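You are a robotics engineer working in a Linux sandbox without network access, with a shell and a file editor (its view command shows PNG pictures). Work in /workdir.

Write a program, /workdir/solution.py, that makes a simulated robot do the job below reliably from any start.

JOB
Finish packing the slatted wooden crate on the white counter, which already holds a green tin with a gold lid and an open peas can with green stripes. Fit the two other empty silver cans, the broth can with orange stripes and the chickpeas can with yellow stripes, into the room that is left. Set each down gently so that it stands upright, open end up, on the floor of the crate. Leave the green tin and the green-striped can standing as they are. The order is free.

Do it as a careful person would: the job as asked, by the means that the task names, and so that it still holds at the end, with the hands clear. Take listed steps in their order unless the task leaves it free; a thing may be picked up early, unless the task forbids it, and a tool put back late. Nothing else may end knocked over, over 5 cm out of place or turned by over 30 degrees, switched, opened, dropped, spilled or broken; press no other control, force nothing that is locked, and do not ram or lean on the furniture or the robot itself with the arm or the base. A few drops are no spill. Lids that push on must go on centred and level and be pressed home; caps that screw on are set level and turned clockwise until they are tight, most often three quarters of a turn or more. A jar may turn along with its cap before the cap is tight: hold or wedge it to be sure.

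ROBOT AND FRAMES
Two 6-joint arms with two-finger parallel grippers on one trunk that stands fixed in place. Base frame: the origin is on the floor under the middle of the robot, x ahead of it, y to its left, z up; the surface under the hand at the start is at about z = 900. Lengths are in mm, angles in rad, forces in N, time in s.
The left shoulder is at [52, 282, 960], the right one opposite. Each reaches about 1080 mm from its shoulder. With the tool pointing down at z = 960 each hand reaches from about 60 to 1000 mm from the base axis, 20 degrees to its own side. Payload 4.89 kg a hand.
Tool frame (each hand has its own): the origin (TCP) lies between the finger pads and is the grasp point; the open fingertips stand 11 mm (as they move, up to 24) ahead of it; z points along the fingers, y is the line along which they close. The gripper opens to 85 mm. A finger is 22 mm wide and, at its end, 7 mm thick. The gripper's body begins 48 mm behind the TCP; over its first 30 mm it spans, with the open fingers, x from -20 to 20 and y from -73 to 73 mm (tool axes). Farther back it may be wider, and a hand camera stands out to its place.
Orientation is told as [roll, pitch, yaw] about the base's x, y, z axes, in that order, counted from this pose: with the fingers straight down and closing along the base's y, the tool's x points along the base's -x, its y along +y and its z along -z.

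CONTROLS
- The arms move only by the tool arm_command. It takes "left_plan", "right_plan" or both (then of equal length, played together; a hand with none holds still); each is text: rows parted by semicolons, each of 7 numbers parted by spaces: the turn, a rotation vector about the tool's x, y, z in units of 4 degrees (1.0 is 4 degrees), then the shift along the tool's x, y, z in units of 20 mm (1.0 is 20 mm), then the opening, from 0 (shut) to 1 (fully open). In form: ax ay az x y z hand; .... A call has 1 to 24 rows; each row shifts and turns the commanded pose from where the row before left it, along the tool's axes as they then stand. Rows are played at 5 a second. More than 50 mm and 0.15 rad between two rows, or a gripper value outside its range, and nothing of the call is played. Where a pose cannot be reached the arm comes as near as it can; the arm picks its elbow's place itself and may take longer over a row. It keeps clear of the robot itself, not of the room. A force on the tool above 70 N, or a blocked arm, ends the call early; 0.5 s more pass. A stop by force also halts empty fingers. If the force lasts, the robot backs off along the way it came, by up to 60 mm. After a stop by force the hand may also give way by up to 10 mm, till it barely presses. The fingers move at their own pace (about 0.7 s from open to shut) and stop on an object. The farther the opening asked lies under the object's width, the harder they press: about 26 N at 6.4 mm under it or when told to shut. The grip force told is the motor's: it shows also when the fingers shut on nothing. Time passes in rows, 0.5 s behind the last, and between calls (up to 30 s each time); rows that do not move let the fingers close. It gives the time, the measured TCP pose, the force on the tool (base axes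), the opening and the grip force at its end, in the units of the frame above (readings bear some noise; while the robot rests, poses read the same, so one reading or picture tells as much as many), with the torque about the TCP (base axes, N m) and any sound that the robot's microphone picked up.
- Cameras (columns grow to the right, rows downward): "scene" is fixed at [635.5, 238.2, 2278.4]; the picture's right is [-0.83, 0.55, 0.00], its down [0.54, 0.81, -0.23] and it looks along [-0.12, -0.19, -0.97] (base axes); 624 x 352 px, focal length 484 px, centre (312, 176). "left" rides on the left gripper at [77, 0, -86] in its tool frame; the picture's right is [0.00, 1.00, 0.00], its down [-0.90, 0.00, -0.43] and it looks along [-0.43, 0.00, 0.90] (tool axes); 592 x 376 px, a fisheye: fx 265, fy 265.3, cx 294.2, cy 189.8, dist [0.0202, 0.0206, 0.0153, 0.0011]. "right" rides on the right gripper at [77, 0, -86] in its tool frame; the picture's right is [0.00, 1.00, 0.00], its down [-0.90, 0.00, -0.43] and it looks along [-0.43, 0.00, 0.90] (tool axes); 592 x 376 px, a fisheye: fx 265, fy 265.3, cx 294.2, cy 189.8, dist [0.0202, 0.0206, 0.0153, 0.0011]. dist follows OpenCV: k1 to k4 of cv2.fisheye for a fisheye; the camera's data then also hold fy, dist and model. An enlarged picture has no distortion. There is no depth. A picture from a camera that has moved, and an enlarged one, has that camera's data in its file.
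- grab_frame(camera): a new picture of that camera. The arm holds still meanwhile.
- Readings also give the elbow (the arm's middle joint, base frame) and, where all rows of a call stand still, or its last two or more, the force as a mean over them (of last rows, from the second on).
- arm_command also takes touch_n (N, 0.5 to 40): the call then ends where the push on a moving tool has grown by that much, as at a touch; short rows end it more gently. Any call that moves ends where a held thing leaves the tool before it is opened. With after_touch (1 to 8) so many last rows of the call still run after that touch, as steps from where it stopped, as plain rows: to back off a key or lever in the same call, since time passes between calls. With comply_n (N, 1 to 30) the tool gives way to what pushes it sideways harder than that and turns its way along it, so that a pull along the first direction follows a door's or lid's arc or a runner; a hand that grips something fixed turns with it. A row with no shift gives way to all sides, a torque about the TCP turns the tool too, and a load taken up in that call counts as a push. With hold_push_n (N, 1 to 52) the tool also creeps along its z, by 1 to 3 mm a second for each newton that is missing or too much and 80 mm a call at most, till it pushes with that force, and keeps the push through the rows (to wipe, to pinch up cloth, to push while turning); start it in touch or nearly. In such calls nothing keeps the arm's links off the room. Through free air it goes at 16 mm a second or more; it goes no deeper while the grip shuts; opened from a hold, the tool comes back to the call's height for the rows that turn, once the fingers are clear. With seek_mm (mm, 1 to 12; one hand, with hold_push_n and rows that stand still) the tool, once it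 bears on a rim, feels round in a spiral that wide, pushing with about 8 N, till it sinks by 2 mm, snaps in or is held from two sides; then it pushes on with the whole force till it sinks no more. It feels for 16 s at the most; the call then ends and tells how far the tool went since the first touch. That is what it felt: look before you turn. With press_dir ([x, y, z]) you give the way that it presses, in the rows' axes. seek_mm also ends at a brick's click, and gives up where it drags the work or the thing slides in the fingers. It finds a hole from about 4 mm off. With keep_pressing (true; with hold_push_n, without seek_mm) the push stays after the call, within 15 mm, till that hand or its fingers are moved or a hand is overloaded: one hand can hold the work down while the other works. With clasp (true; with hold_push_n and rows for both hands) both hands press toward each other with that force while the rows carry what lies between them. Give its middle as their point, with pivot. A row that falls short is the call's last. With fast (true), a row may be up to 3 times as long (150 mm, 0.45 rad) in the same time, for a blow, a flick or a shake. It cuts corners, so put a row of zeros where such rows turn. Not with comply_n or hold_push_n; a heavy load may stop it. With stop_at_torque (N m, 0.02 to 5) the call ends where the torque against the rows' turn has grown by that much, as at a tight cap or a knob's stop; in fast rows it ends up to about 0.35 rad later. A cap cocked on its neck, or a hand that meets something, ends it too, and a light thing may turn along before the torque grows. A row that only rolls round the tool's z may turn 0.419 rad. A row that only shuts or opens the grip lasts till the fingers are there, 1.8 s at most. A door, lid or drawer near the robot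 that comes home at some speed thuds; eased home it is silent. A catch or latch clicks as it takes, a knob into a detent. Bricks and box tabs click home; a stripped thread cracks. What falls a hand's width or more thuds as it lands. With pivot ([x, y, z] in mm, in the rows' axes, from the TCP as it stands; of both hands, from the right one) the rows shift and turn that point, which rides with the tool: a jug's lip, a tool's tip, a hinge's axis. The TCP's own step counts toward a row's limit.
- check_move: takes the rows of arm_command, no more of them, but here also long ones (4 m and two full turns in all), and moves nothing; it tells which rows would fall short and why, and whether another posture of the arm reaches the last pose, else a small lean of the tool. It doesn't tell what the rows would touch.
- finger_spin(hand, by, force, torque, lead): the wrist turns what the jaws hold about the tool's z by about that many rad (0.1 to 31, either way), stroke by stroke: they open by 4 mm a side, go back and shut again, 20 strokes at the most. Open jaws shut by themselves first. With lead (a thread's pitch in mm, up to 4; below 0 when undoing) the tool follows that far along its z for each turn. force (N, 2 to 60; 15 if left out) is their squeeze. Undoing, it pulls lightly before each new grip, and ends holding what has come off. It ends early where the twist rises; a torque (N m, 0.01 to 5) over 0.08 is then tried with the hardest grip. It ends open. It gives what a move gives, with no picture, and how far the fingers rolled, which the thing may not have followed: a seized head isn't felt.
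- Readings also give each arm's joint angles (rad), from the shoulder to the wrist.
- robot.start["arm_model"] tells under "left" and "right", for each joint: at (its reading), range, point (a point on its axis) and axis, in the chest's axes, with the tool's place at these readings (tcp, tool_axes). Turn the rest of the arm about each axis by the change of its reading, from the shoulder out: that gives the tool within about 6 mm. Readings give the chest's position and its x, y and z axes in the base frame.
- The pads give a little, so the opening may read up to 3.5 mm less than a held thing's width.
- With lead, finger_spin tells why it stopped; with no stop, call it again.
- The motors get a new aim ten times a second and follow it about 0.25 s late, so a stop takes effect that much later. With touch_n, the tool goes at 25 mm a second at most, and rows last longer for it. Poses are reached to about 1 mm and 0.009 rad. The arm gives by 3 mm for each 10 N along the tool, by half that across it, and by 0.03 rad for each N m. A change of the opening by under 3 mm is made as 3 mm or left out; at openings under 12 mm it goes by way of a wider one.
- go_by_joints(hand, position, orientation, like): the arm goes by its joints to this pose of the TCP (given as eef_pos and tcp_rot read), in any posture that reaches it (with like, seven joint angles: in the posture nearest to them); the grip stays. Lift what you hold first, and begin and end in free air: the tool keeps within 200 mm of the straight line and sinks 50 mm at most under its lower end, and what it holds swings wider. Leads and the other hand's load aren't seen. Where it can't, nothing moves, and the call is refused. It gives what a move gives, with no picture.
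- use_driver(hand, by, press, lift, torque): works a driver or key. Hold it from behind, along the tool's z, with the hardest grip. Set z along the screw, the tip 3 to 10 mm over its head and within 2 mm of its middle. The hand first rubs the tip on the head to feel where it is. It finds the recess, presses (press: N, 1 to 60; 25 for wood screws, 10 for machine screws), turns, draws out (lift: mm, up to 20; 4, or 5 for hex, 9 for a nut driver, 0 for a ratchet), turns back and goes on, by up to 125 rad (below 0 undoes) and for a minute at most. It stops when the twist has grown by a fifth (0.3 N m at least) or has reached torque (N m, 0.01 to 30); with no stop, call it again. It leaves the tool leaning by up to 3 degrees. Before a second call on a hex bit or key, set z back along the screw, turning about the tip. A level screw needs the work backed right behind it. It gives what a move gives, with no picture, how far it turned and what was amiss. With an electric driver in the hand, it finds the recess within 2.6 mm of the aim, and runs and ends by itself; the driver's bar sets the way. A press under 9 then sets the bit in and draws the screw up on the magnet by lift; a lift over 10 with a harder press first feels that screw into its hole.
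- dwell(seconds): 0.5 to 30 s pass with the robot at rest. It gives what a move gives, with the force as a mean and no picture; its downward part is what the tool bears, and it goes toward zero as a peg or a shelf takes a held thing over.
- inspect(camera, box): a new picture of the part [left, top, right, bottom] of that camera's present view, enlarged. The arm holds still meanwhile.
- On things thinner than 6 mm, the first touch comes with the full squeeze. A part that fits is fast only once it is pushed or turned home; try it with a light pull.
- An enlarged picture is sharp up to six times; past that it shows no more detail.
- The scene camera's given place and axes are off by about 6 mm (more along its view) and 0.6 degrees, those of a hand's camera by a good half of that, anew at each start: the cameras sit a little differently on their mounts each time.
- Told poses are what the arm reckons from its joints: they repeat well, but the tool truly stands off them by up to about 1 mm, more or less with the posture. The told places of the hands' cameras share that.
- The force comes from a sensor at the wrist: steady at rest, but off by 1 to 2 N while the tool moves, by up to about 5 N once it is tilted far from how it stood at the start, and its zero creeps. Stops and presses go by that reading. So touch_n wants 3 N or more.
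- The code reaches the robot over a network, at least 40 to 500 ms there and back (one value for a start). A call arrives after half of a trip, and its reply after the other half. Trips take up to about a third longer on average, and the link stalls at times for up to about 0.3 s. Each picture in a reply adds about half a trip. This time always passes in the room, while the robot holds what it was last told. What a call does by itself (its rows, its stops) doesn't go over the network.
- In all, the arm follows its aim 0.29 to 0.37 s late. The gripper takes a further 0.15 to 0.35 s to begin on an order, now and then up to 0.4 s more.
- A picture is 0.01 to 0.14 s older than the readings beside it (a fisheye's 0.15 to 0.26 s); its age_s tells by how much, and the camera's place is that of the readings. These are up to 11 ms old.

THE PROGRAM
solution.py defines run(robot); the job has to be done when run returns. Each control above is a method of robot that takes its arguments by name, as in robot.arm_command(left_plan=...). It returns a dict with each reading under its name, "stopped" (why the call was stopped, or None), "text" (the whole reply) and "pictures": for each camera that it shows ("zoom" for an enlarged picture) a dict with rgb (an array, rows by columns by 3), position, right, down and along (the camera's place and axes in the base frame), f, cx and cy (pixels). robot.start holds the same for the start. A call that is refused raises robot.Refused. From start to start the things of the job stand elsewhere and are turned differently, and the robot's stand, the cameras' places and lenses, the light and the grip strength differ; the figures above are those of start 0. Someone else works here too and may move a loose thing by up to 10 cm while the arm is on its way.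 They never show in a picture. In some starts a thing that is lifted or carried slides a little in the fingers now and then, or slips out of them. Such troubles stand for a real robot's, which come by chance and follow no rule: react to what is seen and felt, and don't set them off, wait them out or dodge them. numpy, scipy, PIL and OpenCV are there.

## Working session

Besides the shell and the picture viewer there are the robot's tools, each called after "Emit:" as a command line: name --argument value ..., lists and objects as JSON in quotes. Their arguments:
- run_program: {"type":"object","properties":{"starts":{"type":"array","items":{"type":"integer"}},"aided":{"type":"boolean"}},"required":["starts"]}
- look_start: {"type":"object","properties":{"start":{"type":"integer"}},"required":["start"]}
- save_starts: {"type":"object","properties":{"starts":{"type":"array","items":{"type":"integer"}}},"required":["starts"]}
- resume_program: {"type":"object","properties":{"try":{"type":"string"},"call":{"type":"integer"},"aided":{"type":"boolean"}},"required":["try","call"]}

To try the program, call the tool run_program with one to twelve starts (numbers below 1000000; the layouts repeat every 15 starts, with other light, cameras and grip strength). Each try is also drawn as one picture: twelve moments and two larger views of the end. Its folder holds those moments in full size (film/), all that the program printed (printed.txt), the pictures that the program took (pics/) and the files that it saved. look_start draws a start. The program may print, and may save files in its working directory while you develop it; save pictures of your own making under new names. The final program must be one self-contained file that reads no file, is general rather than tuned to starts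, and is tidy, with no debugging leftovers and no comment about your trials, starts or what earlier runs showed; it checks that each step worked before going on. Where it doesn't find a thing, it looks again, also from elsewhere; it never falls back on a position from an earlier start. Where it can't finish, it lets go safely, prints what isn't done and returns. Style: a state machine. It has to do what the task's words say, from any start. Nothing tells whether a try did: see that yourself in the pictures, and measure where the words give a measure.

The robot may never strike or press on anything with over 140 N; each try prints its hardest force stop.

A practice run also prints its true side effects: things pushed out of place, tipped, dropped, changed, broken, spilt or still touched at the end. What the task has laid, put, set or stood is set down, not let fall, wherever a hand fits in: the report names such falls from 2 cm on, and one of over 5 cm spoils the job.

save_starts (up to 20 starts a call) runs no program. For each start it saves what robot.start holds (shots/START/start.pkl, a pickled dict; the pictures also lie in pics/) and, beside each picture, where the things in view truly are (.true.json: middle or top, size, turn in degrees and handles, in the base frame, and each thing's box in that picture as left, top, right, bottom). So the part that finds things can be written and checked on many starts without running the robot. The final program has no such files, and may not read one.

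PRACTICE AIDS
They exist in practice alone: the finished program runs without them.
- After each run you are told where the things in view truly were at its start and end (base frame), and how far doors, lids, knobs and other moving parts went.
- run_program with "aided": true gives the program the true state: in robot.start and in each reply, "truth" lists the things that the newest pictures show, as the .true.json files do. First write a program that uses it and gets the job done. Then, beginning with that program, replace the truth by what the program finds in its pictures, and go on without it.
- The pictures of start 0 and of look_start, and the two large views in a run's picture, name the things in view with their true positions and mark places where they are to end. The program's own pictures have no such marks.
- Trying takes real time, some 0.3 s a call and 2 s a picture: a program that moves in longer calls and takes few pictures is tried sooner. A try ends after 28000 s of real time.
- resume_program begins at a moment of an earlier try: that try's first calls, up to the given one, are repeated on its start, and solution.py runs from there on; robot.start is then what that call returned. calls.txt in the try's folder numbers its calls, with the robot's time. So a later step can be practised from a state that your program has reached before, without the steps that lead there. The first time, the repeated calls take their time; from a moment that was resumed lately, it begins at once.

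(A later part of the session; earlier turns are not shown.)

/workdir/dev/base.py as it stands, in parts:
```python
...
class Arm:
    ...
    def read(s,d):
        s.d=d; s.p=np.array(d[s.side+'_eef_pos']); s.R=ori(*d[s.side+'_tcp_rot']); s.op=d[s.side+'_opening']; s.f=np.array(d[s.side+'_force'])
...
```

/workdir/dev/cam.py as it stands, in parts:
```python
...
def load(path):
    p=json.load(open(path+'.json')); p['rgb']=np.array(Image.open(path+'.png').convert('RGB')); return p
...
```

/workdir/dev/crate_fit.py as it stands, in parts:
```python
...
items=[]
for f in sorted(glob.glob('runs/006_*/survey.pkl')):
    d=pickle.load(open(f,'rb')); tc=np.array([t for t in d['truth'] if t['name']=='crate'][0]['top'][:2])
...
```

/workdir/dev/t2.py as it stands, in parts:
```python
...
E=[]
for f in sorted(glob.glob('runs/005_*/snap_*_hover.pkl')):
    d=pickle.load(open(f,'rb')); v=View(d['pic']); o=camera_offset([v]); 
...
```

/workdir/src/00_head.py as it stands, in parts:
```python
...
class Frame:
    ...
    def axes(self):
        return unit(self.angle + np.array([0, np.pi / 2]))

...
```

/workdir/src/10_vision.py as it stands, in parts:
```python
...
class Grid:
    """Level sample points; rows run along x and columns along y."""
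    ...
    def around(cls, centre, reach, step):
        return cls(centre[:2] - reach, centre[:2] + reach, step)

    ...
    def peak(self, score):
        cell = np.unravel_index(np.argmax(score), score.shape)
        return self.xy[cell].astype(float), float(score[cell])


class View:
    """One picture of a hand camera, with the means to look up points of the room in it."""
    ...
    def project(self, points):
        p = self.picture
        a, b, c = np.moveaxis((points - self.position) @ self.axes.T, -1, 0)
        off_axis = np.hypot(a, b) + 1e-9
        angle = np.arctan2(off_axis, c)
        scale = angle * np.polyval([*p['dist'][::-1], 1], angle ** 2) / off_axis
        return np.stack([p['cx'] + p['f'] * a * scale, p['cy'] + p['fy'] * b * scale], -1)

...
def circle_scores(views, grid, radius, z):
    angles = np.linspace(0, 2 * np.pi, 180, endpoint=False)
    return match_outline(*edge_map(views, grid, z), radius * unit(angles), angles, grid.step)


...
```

View /workdir/t.png

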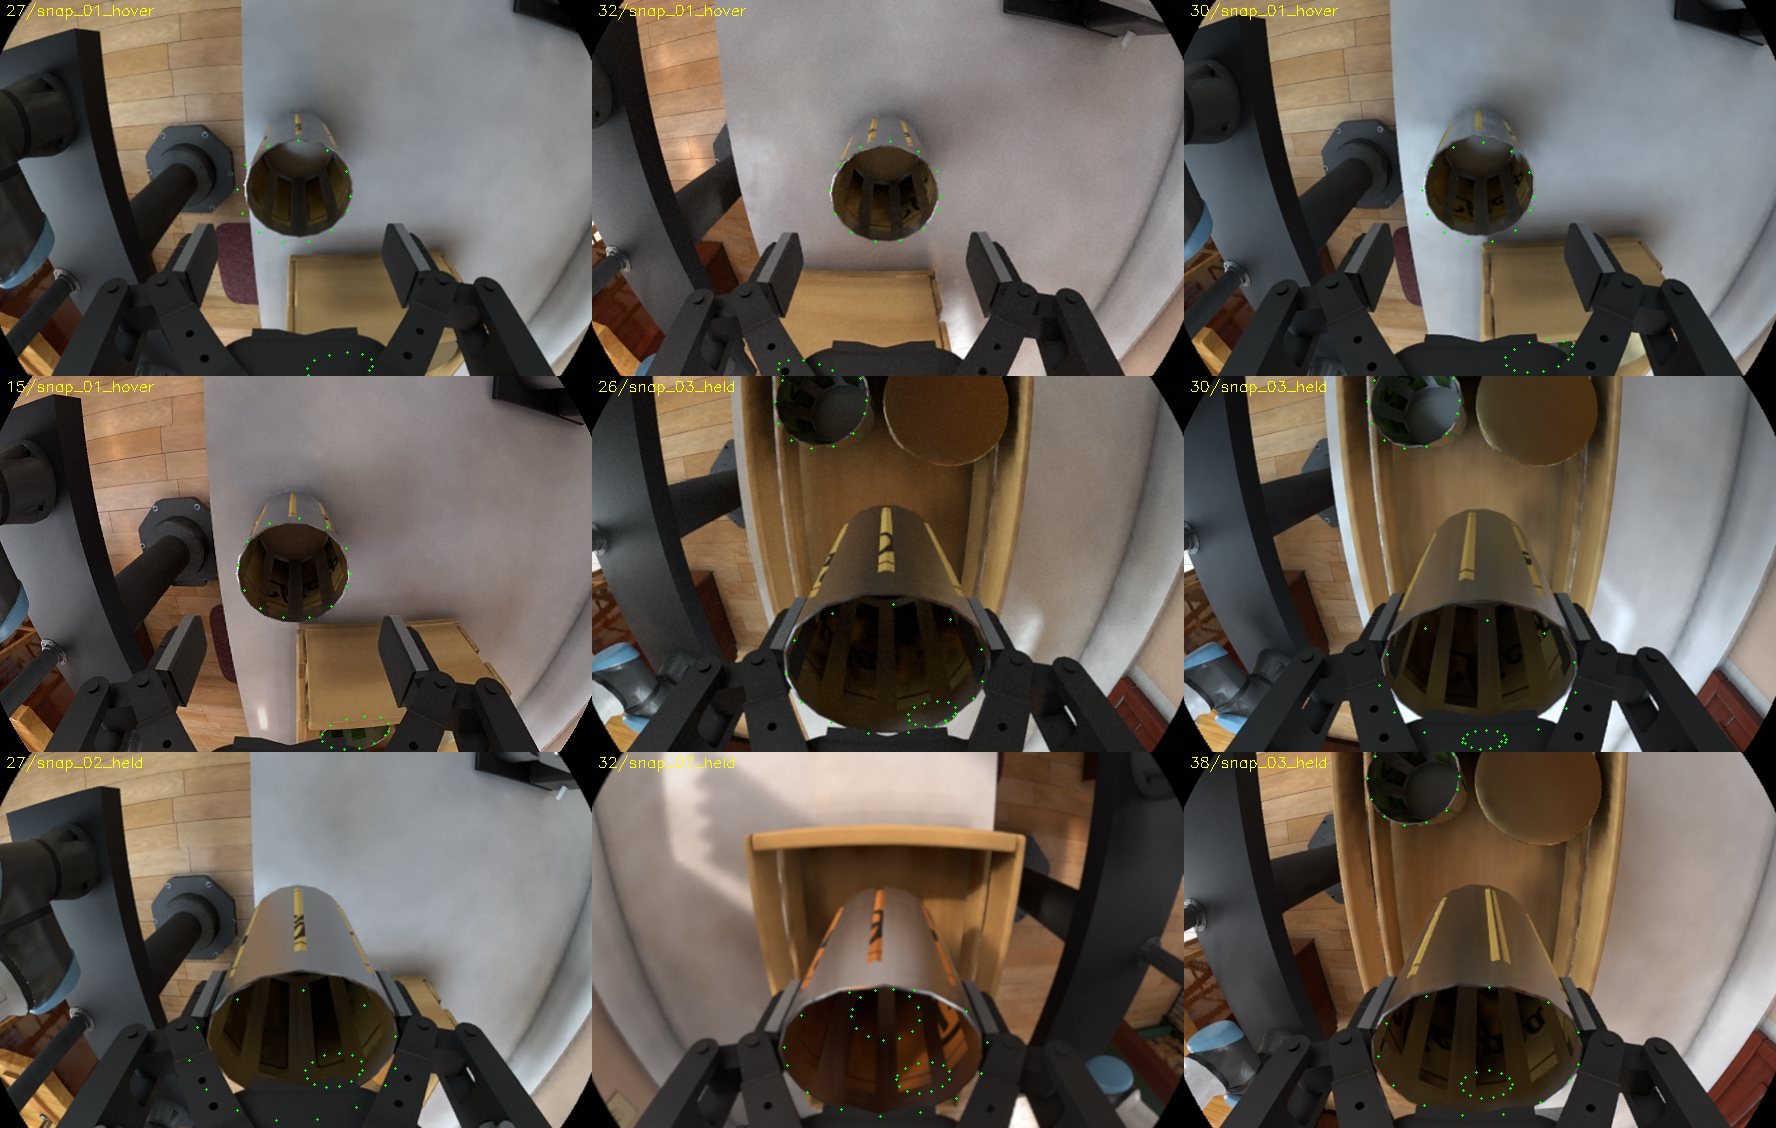

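```bash
cd /workdir; cat > dev/t4.py <<'E'
import sys,pickle,glob,time
exec(open('src/00_head.py').read()+open('src/10_vision.py').read())
from PIL import Image
ims=[]
for k in (1,6):
    d=pickle.load(open(f'runs/006_start{k}/survey.pkl','rb'))
    m=np.mean([p['rgb'] for c,p in d['views'] if c=='left'],0)
    m=(255*(m/255)**.6).astype('u1')
    im=cv2.resize(m[200:376,60:530],None,fx=3.5,fy=3.5,interpolation=cv2.INTER_CUBIC)
    p=dict(d['views'][0][1]); p['position']=np.array([77,0,-85.]); p['right']=[0,1,0]; p['down']=[-.9026,0,-.4305]; p['along']=[-.4305,0,.9026]
    v=View(p)
    for P in [(x,y,z) for x in(-11,11) for y in(-42.5,42.5,49.5,-49.5) for z in(11,-26)]+[(20,y,-48) for y in(-20,0,20)]:
        u=(v.project(np.array(P,float))-(60,200)+.5)*3.5; cv2.circle(im,(int(u[0]),int(u[1])),3,(255,0,0),-1)
    ims.append(im)
Image.fromarray(np.vstack(ims)).save('t.png')
E
python dev/t4.py
```

```text
(no output)
```

View /workdir/t.png

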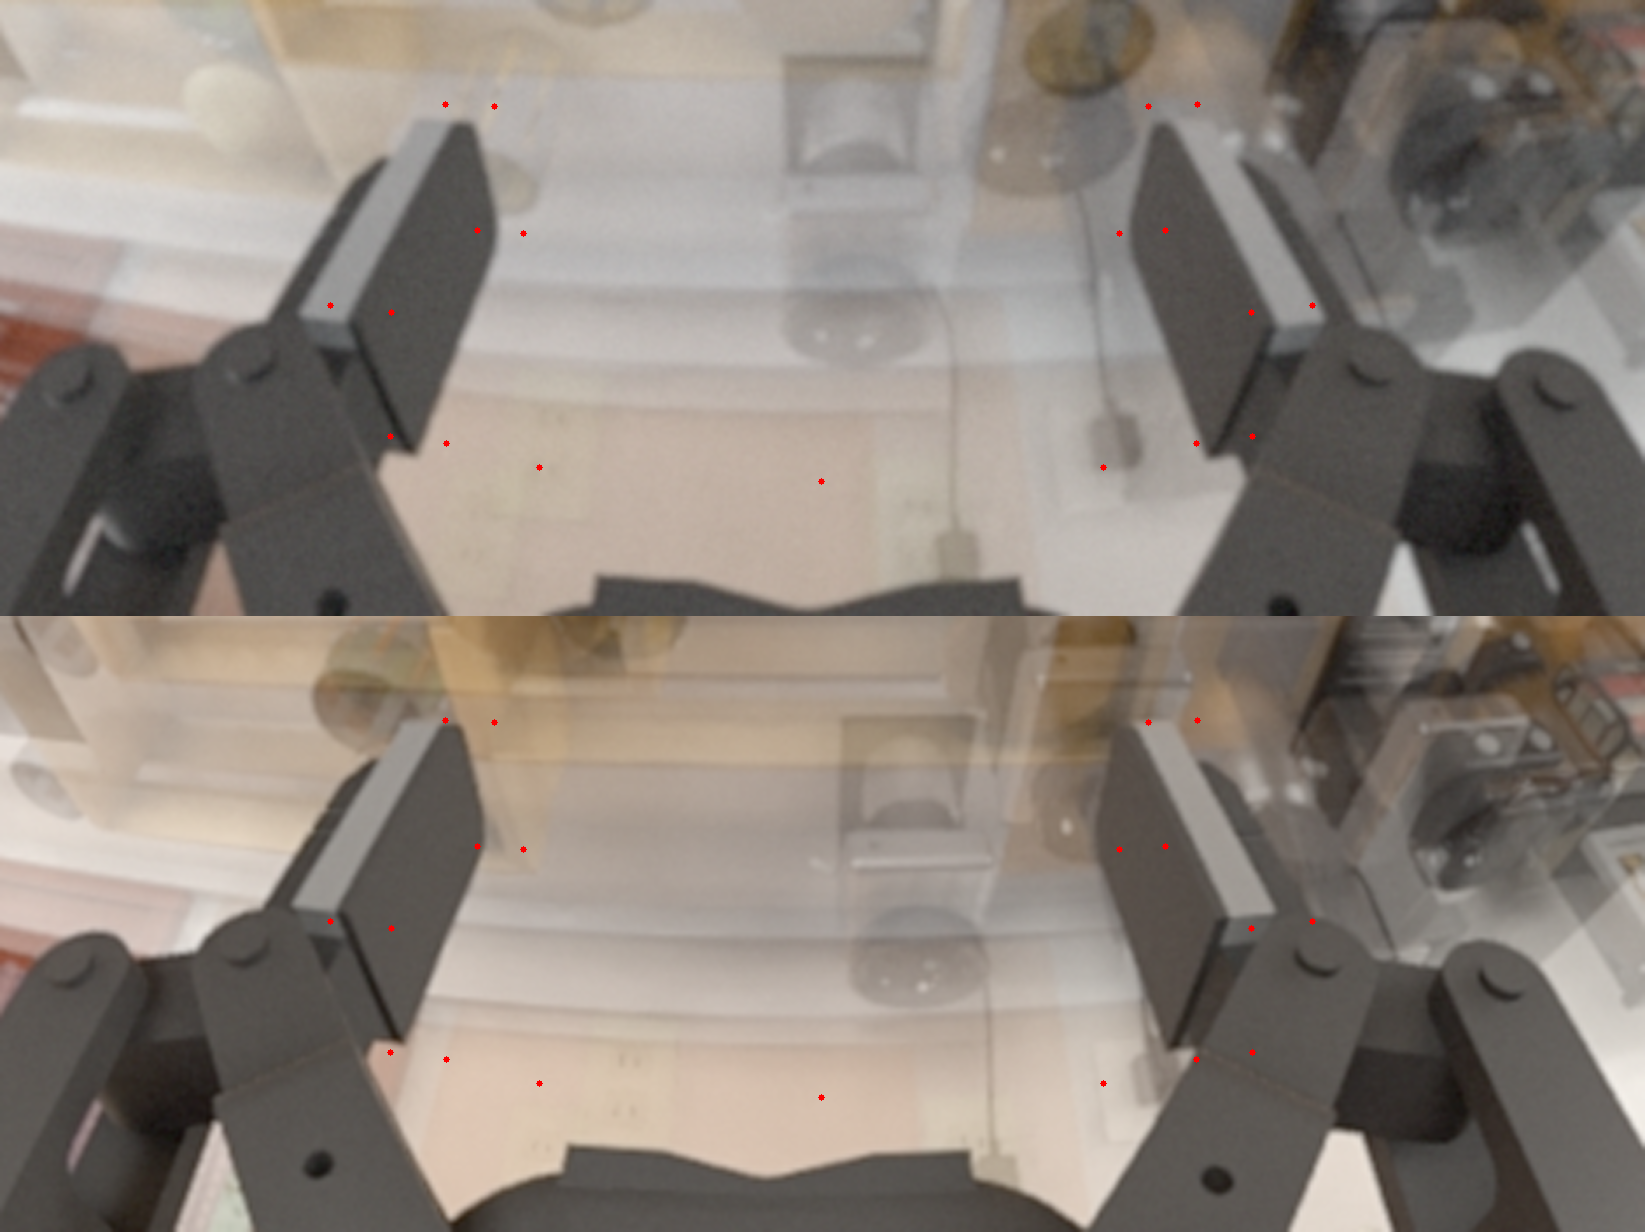

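```bash
cd /workdir; cat > dev/fit_pad.py <<'E'
import sys,pickle,glob,time
exec(open('src/00_head.py').read()+open('src/10_vision.py').read())
from scipy import optimize
np.set_printoptions(precision=1,suppress=True,linewidth=150)
def field(v,c=0.06):
    s=(cv2.Sobel(v.tone,cv2.CV_32F,1,0)+1j*cv2.Sobel(v.tone,cv2.CV_32F,0,1))/8
    return (s**2).sum(-1)/((abs(s)**2).sum(-1)+3*c*c)
sets=[]
for f in sorted(glob.glob('runs/006_*/survey.pkl')):
    d=pickle.load(open(f,'rb'))
    for side in('left','right'): sets.append((f[9:16]+side,[p for c,p in d['views'] if c==side]+[d['start'][side]]))
for r in sorted(glob.glob('runs/005_*')):
    ds=[pickle.load(open(f,'rb')) for f in sorted(glob.glob(r+'/snap*'))]
    for side in('left','right'):
        ps=[d['pic'] for d in ds if d['cam']==side and d['tag'] in('hover','placed')]
        if ps: sets.append((r[9:]+side,ps))
F=[np.mean([field(View(p)) for p in ps],0).astype(np.complex64) for _,ps in sets]
p=dict(sets[0][1][0]); p['position']=np.array([77,0,-85.3]); p['right']=[0,1,0]; p['down']=[-.9026,0,-.4305]; p['along']=[-.4305,0,.9026]; V=View(p)
def edges(q):
    yi,ym,yo,zt,zb,zs=q; x=11
    S=[((x,ym,zt-2),(x,ym,zb+2)),((x,yo,zt-1),(x,yo,zb+2)),((x,ym,zb),(x,yo,zb)),((x,ym,zt),(x,yo,zt)),((x-2,yi,zt),(-x+2,yi,zt)),((-x,yi,zt-2),(-x,yi,zs+2))]
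    S=np.array(S,float); S=np.vstack([S,S*[1,-1,1]]); t=np.linspace(.05,.95,10)[:,None,None]
    P=(S[:,0]+t*(S[:,1]-S[:,0])); T=np.broadcast_to(S[:,1]-S[:,0],P.shape)
    return P.reshape(-1,3),(T/np.linalg.norm(T,axis=-1,keepdims=True)).reshape(-1,3)
def score(Fi,P,T,offs):
    Q=P[None]-offs[:,None]; u=V.project(Q); r=V.project(Q+T)-u; r=r[...,0]+1j*r[...,1]
    f=ndimage.map_coordinates(Fi,[u[...,1],u[...,0]],order=1)
    return -(f*np.conj(r/abs(r))**2).real.mean(-1)
def best(Fi,P,T):
    o=np.zeros(3)
    for reach,step in((10,1.25),(1.2,.3)):
        offs=o+np.mgrid[(slice(-reach,reach+.01,step),)*3].reshape(3,-1).T; s=score(Fi,P,T,offs); o=offs[np.argmax(s)]
    return o,s.max()
q=np.array([44,46.5,52,10,-26,-26.])
for it in range(4):
    P,T=edges(q); R=[best(Fi,P,T) for Fi in F]; O=np.array([r[0] for r in R]); print(q,'mean',O.mean(0),'sd',O.std(0),'score %.3f min %.3f'%(np.mean([r[1] for r in R]),min(r[1] for r in R)))
    r=optimize.minimize(lambda z:-np.mean([score(Fi,*edges(z[:6]),(o+[z[6],0,z[7]])[None])[0] for Fi,o in zip(F,O)]),np.r_[q,0,0],method='Powell'); q=r.x[:6]; print('  ',r.x)
pickle.dump({n:o for (n,_),o in zip(sets,O)},open('dev/offs.pkl','wb'))
for (n,_),r in zip(sets,R): print(n,r[0],'%.2f'%r[1],end=' | ')
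E
time python dev/fit_pad.py
```

```text
[ 44.   46.5  52.   10.  -26.  -26. ] mean [ 3.5 -0.6 -3.7] sd [2.5 2.4 3.9] score 0.723 min 0.642
   [ 44.2  46.7  51.6  10.6 -26.1 -24.3   0.    0. ]
[ 44.2  46.7  51.6  10.6 -26.1 -24.3] mean [ 3.5 -0.6 -3.6] sd [2.5 2.4 3.9] score 0.752 min 0.656
   [ 44.2  46.7  51.6  10.6 -26.1 -24.2   0.   -0. ]
[ 44.2  46.7  51.6  10.6 -26.1 -24.2] mean [ 3.5 -0.6 -3.6] sd [2.5 2.4 3.9] score 0.752 min 0.660
   [ 45.3  48.   53.   12.1 -25.5 -24.2   2.   -1.3]
[ 45.3  48.   53.   12.1 -25.5 -24.2] mean [ 5.3 -0.6 -4.7] sd [2.5 2.5 3.8] score 0.748 min 0.442
   [ 45.2  48.   53.   12.1 -25.5 -24.7   0.   -0. ]
start1/left [2.8 1.2 0.7] 0.71 | start1/right [ 2.2  0.  -5.7] 0.81 | start10left [ 5.3  1.2 -6. ] 0.77 | start10right [ 1.8 -0.3 -8.7] 0.81 | start14left [ 6.2  1.8 -1.6] 0.78 | start14right [ 4.7 -0.7 -0.7] 0.74 | start20left [ 5.3 -0.9 -8.8] 0.72 | start20right [3.1 1.2 3.1] 0.75 | start24left [6.5 0.6 0.9] 0.75 | start24right [7.2 1.8 0.6] 0.79 | start27left [  3.4  -1.6 -11.2] 0.46 | start27right [ 7.2 -0.7 -5. ] 0.76 | start28left [ 1.2 -2.8 -4. ] 0.75 | start28right [ 2.8 -8.8 -3.1] 0.78 | start3/left [  7.2  -0.6 -10.9] 0.73 | start3/right [ 4.  -3.5  0.9] 0.77 | start38left [ 2.8  0.9 -2.8] 0.77 | start38right [ 6.  -1.6 -1.9] 0.82 | start4/left [ 9.1  0.  -6.2] 0.83 | start4/right [ 5.  -3.5  0.3] 0.76 | start6/left [ 3.8  4.7 -4. ] 0.74 | start6/right [ 4.7 -1.6 -4.4] 0.78 | start7/left [11.2 -1.3 -5. ] 0.59 | start7/right [ 8.8 -5.6 -8.8] 0.77 | start15left [ 9.1  1.2 -4. ] 0.81 | start15right [ 8.2 -1.9 -3.8] 0.74 | start17left [ 4.4 -1.9 -3.8] 0.77 | start17right [  6.8   0.  -11.2] 0.73 | start23left [ 7.8  0.3 -6. ] 0.77 | start23right [  6.5   1.6 -11.2] 0.74 | start24left [6.5 0.6 0.7] 0.78 | start24right [7.2 1.8 0.9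] 0.72 | start26left [ 1.6  0.  -3.1] 0.81 | start26right [ 8.2 -0.6 -6.6] 0.73 | start27left [  3.4  -1.6 -11.2] 0.44 | start27right [ 7.2 -0.7 -5. ] 0.75 | start28left [ 1.2 -2.8 -4. ] 0.76 | start28right [ 2.8 -8.8 -3.1] 0.73 | start30left [ 2.8 -0.6 -9.7] 0.78 | start30right [ 8.8  2.2 -9.7] 0.78 | start32left [  9.7   0.9 -11.2] 0.75 | start32right [ 6.2  2.2 -5. ] 0.71 | start38left [ 2.8  0.9 -2.8] 0.76 | start38right [ 6.  -1.2 -1.9] 0.76 | start39left [ 1.6 -0.3 -7.2] 0.77 | start39right [ 5.6 -0.9 -4.7] 0.72 | start43left [ 3.5 -0.7 -4. ] 0.81 | start43right [ 5.   1.8 -6. ] 0.80 | 
real	1m4.844s
user	1m0.106s
sys	0m4.784s
```

```bash
cd /workdir; python - <<'E'
s=open('dev/fit_pad.py').read()
s=s.replace('x=11\n','x=10.6\n').replace("((10,1.25),(1.2,.3))","((12,1.2),(1.2,.3))")
s=s[:s.index('q=np.array([44')]+'''
q=[42.6,45,49.7,10.7,-24.8,-23.]
P,T=edges(q); R=[best(Fi,P,T) for Fi in F]; O=np.array([r[0] for r in R]); print(q,'mean',O.mean(0),'sd',O.std(0),'score %.3f min %.3f'%(np.mean([r[1] for r in R]),min(r[1] for r in R)))
pickle.dump({n:o for (n,_),o in zip(sets,O)},open('dev/offs.pkl','wb'))
'''
open('dev/fit_pad2.py','w').write(s)
E
python dev/fit_pad2.py
cat > dev/t2.py <<'E'
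import sys,pickle,glob,time
exec(open('src/00_head.py').read()+open('src/10_vision.py').read())
np.set_printoptions(precision=1,suppress=True,linewidth=150)
OF=pickle.load(open('dev/offs.pkl','rb')); A=np.array([[0,1,0],[-.9026,0,-.4305],[-.4305,0,.9026]])
E=[]
for f in sorted(glob.glob('runs/005_*/snap_*_hover.pkl')+glob.glob('runs/005_*/snap_*_placed.pkl')):
    d=pickle.load(open(f,'rb')); v=View(d['pic']); o=OF[f[9:16]+d['cam']]; tool=v.axes.T@A
    v.position=v.position+tool@o; tcp=v.position-tool@[77,0,-85]
    cs=[t['centre'] for t in d['truth'] if t['name']=='empty can']
    c=np.array(min(cs,key=lambda c:np.linalg.norm((c-tcp)[:2])))
    if np.linalg.norm((c-tcp)[:2])>25: continue
    res=[]
    for dz in np.arange(-8,8.1,1):
        g=Grid.around(c,55,.7); xy,s=g.peak(circle_scores([v],g,36,c[2]+55+dz)); res.append((s,dz,*(np.r_[xy-c[:2],0]@tool)[:2]))
    res=np.array(res); b=res[np.argmax(res[:,0])]; g=Grid.around(c,150,2.); s2=g.peak(circle_scores([v],g,36,c[2]+55))[1]
    print(f[9:],o,'coarse %.2f fixed z %.2f'%(s2,res[8,0]),res[8,2:],'free %.2f'%b[0],b[1:]); E.append(np.r_[res[8,2:],b[1:]])
print(np.mean(E,0),np.std(E,0))
E
python dev/t2.py
```

```text
[42.6, 45, 49.7, 10.7, -24.8, -23.0] mean [ 0.6 -0.6 -0.1] sd [2.4 2.3 3.8] score 0.756 min 0.696
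start15/snap_01_hover.pkl [3.9 1.2 0.6] coarse 0.62 fixed z 0.67 [ 1.7 -0.4] free 0.71 [-3.   0.3 -0.4]
start15/snap_04_placed.pkl [3.9 1.2 0.6] coarse 0.54 fixed z 0.65 [ 2.4 -1.8] free 0.67 [-6.  -0.4 -0.4]
start15/snap_05_hover.pkl [ 3.3 -1.8  0.9] coarse 0.66 fixed z 0.71 [0.4 0.4] free 0.72 [-1.   0.4  0.4]
start15/snap_08_placed.pkl [ 3.3 -1.8  0.9] coarse 0.60 fixed z 0.65 [ 1.8 -1. ] free 0.71 [-8.  -1.7  0.4]
start17/snap_01_hover.pkl [-0.3 -1.8  0.9] coarse 0.58 fixed z 0.65 [1. 1.] free 0.72 [-3.  -0.4  1. ]
start17/snap_04_placed.pkl [-0.3 -1.8  0.9] coarse 0.57 fixed z 0.62 [2.4 2.4] free 0.68 [-8.  -1.8  1. ]
start17/snap_05_hover.pkl [ 2.1  0.  -6.6] coarse 0.59 fixed z 0.64 [ 1.8 -0.3] free 0.71 [-4.  -0.3 -0.3]
start17/snap_08_placed.pkl [ 2.1  0.  -6.6] coarse 0.57 fixed z 0.65 [2.5 1.1] free 0.72 [-8.  -1.7 -0.3]
start23/snap_01_hover.pkl [ 3.   0.3 -1.2] coarse 0.54 fixed z 0.62 [2.4 0.3] free 0.64 [-3.   0.3  0.3]
start23/snap_04_placed.pkl [ 3.   0.3 -1.2] coarse 0.60 fixed z 0.67 [3.1 1.7] free 0.69 [-6.  1.  1.]
start23/snap_05_hover.pkl [ 1.5  1.5 -6. ] coarse 0.63 fixed z 0.67 [ 0.4 -1. ] free 0.71 [-3. -1. -1.]
start23/snap_08_placed.pkl [ 1.5  1.5 -6. ] coarse 0.56 fixed z 0.63 [ 1.1 -1.7] free 0.70 [-8.  -1.7  0.4]
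start24/snap_01_hover.pkl [1.8 0.6 5.1] coarse 0.51 fixed z 0.60 [ 1.1 -0.4] free 0.65 [-3.  -0.3 -0.4]
start24/snap_04_placed.pkl [1.8 0.6 5.1] coarse 0.56 fixed z 0.66 [1. 1.] free 0.69 [-7.  -1.8 -1.1]
start24/snap_05_hover.pkl [2.4 1.8 5.1] coarse 0.64 fixed z 0.70 [ 0.4 -0.3] free 0.72 [-3.  -0.3 -0.3]
start24/snap_08_placed.pkl [2.4 1.8 5.1] coarse 0.56 fixed z 0.66 [ 1.8 -1.7] free 0.72 [-8.  -1.7 -0.3]
start26/snap_01_hover.pkl [-3.3  0.   1.8] coarse 0.60 fixed z 0.65 [-0.4 -0.4] free 0.68 [-2.  -1.1 -0.4]
start26/snap_04_placed.pkl [-3.3  0.   1.8] coarse 0.57 fixed z 0.65 [1.7 1.7] free 0.68 [-7.  -1.8  0.3]
start26/snap_05_hover.pkl [ 3.3 -0.6 -1.8] coarse 0.60 fixed z 0.66 [ 1.8 -2.4] free 0.68 [-2.   0.4 -1.7]
start26/snap_08_placed.pkl [ 3.3 -0.6 -1.8] coarse 0.57 fixed z 0.65 [ 2.5 -1.7] free 0.70 [-7.  -1.  -0.3]
start27/snap_01_hover.pkl [ 0.9 -3.  -8.7] coarse 0.51 fixed z 0.58 [-0.4 -0.4] free 0.65 [-4.  -1.8  0.3]
start27/snap_04_placed.pkl [ 0.9 -3.  -8.7] coarse 0.59 fixed z 0.67 [-0.4  0.3] free 0.69 [-7.  -2.5 -0.4]
start27/snap_05_hover.pkl [ 2.1 -0.6  0. ] coarse 0.67 fixed z 0.70 [ 1.8 -0.3] free 0.72 [-3.   1.1 -0.3]
start27/snap_08_placed.pkl [ 2.1 -0.6  0. ] coarse 0.53 fixed z 0.58 [ 3.9 -2.4] free 0.66 [-8.   0.4 -1. ]
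start28/snap_05_hover.pkl [-1.8 -8.1  1.5] coarse 0.60 fixed z 0.69 [ 0.4 -1. ] free 0.72 [-2.  -0.3 -1. ]
start28/snap_08_placed.pkl [-1.8 -8.1  1.5] coarse 0.58 fixed z 0.69 [ 0.4 -2.4] free 0.74 [-7.  -2.4 -0.3]
start30/snap_01_hover.pkl [-2.1 -0.3 -4.5] coarse 0.58 fixed z 0.64 [ 1.  -0.4] free 0.67 [-2.   0.3 -0.4]
start30/snap_04_placed.pkl [-2.1 -0.3 -4.5] coarse 0.61 fixed z 0.69 [0.3 1. ] free 0.69 [0.  0.3 1. ]
start30/snap_05_hover.pkl [ 3.6  2.1 -4.5] coarse 0.66 fixed z 0.71 [1.1 0.4] free 0.72 [-3.  -0.3 -0.3]
start30/snap_08_placed.pkl [ 3.6  2.1 -4.5] coarse 0.54 fixed z 0.62 [3.2 0.4] free 0.68 [-8.  -1.7  0.4]
start32/snap_01_hover.pkl [ 5.1  0.9 -6.9] coarse 0.61 fixed z 0.63 [0.3 0.3] free 0.71 [-5.  -1.1 -0.4]
start32/snap_04_placed.pkl [ 5.1  0.9 -6.9] coarse 0.58 fixed z 0.66 [ 3.1 -1.1] free 0.69 [-8.  -1.1 -0.4]
start32/snap_05_hover.pkl [1.2 2.1 0. ] coarse 0.64 fixed z 0.67 [ 1.1 -0.3] free 0.70 [-4.  -0.3  0.4]
start32/snap_08_placed.pkl [1.2 2.1 0. ] coarse 0.52 fixed z 0.60 [ 3.2 -1.7] free 0.66 [-8.  -1.   0.4]
start38/snap_01_hover.pkl [-1.8  0.9  1.8] coarse 0.53 fixed z 0.63 [0.3 0.3] free 0.68 [-3.  -1.1  0.3]
start38/snap_04_placed.pkl [-1.8  0.9  1.8] coarse 0.54 fixed z 0.63 [1.  1.7] free 0.68 [-6.  -1.1  0.3]
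start38/snap_05_hover.pkl [ 0.9 -1.2  2.7] coarse 0.59 fixed z 0.67 [ 1.8 -0.3] free 0.69 [-2.   0.4 -0.3]
start38/snap_08_placed.pkl [ 0.9 -1.2  2.7] coarse 0.54 fixed z 0.68 [ 3.2 -0.3] free 0.73 [-6.  -1.  -0.3]
start39/snap_01_hover.pkl [-3.  -0.3 -2.1] coarse 0.50 fixed z 0.61 [-0.3 -0.4] free 0.68 [-4.  -1.  -0.4]
start39/snap_04_placed.pkl [-3.  -0.3 -2.1] coarse 0.58 fixed z 0.64 [1.  0.3] free 0.65 [-2.   1.   0.3]
start39/snap_05_hover.pkl [ 0.6 -0.9  0.3] coarse 0.66 fixed z 0.72 [ 0.4 -1. ] free 0.73 [-3.  -0.3 -1. ]
start39/snap_08_placed.pkl [ 0.6 -0.9  0.3] coarse 0.59 fixed z 0.66 [ 1.8 -1. ] free 0.72 [-7.  -2.4 -1. ]
start43/snap_05_hover.pkl [ 0.   1.8 -0.9] coarse 0.63 fixed z 0.67 [1.1 0.4] free 0.71 [-4.  -1.  -0.3]
start43/snap_08_placed.pkl [ 0.   1.8 -0.9] coarse 0.58 fixed z 0.67 [ 0.4 -1.7] free 0.72 [-8.  -2.4 -0.3]
[ 1.4 -0.3 -4.9 -0.8 -0.2] [1.1 1.2 2.4 1.  0.6]
```

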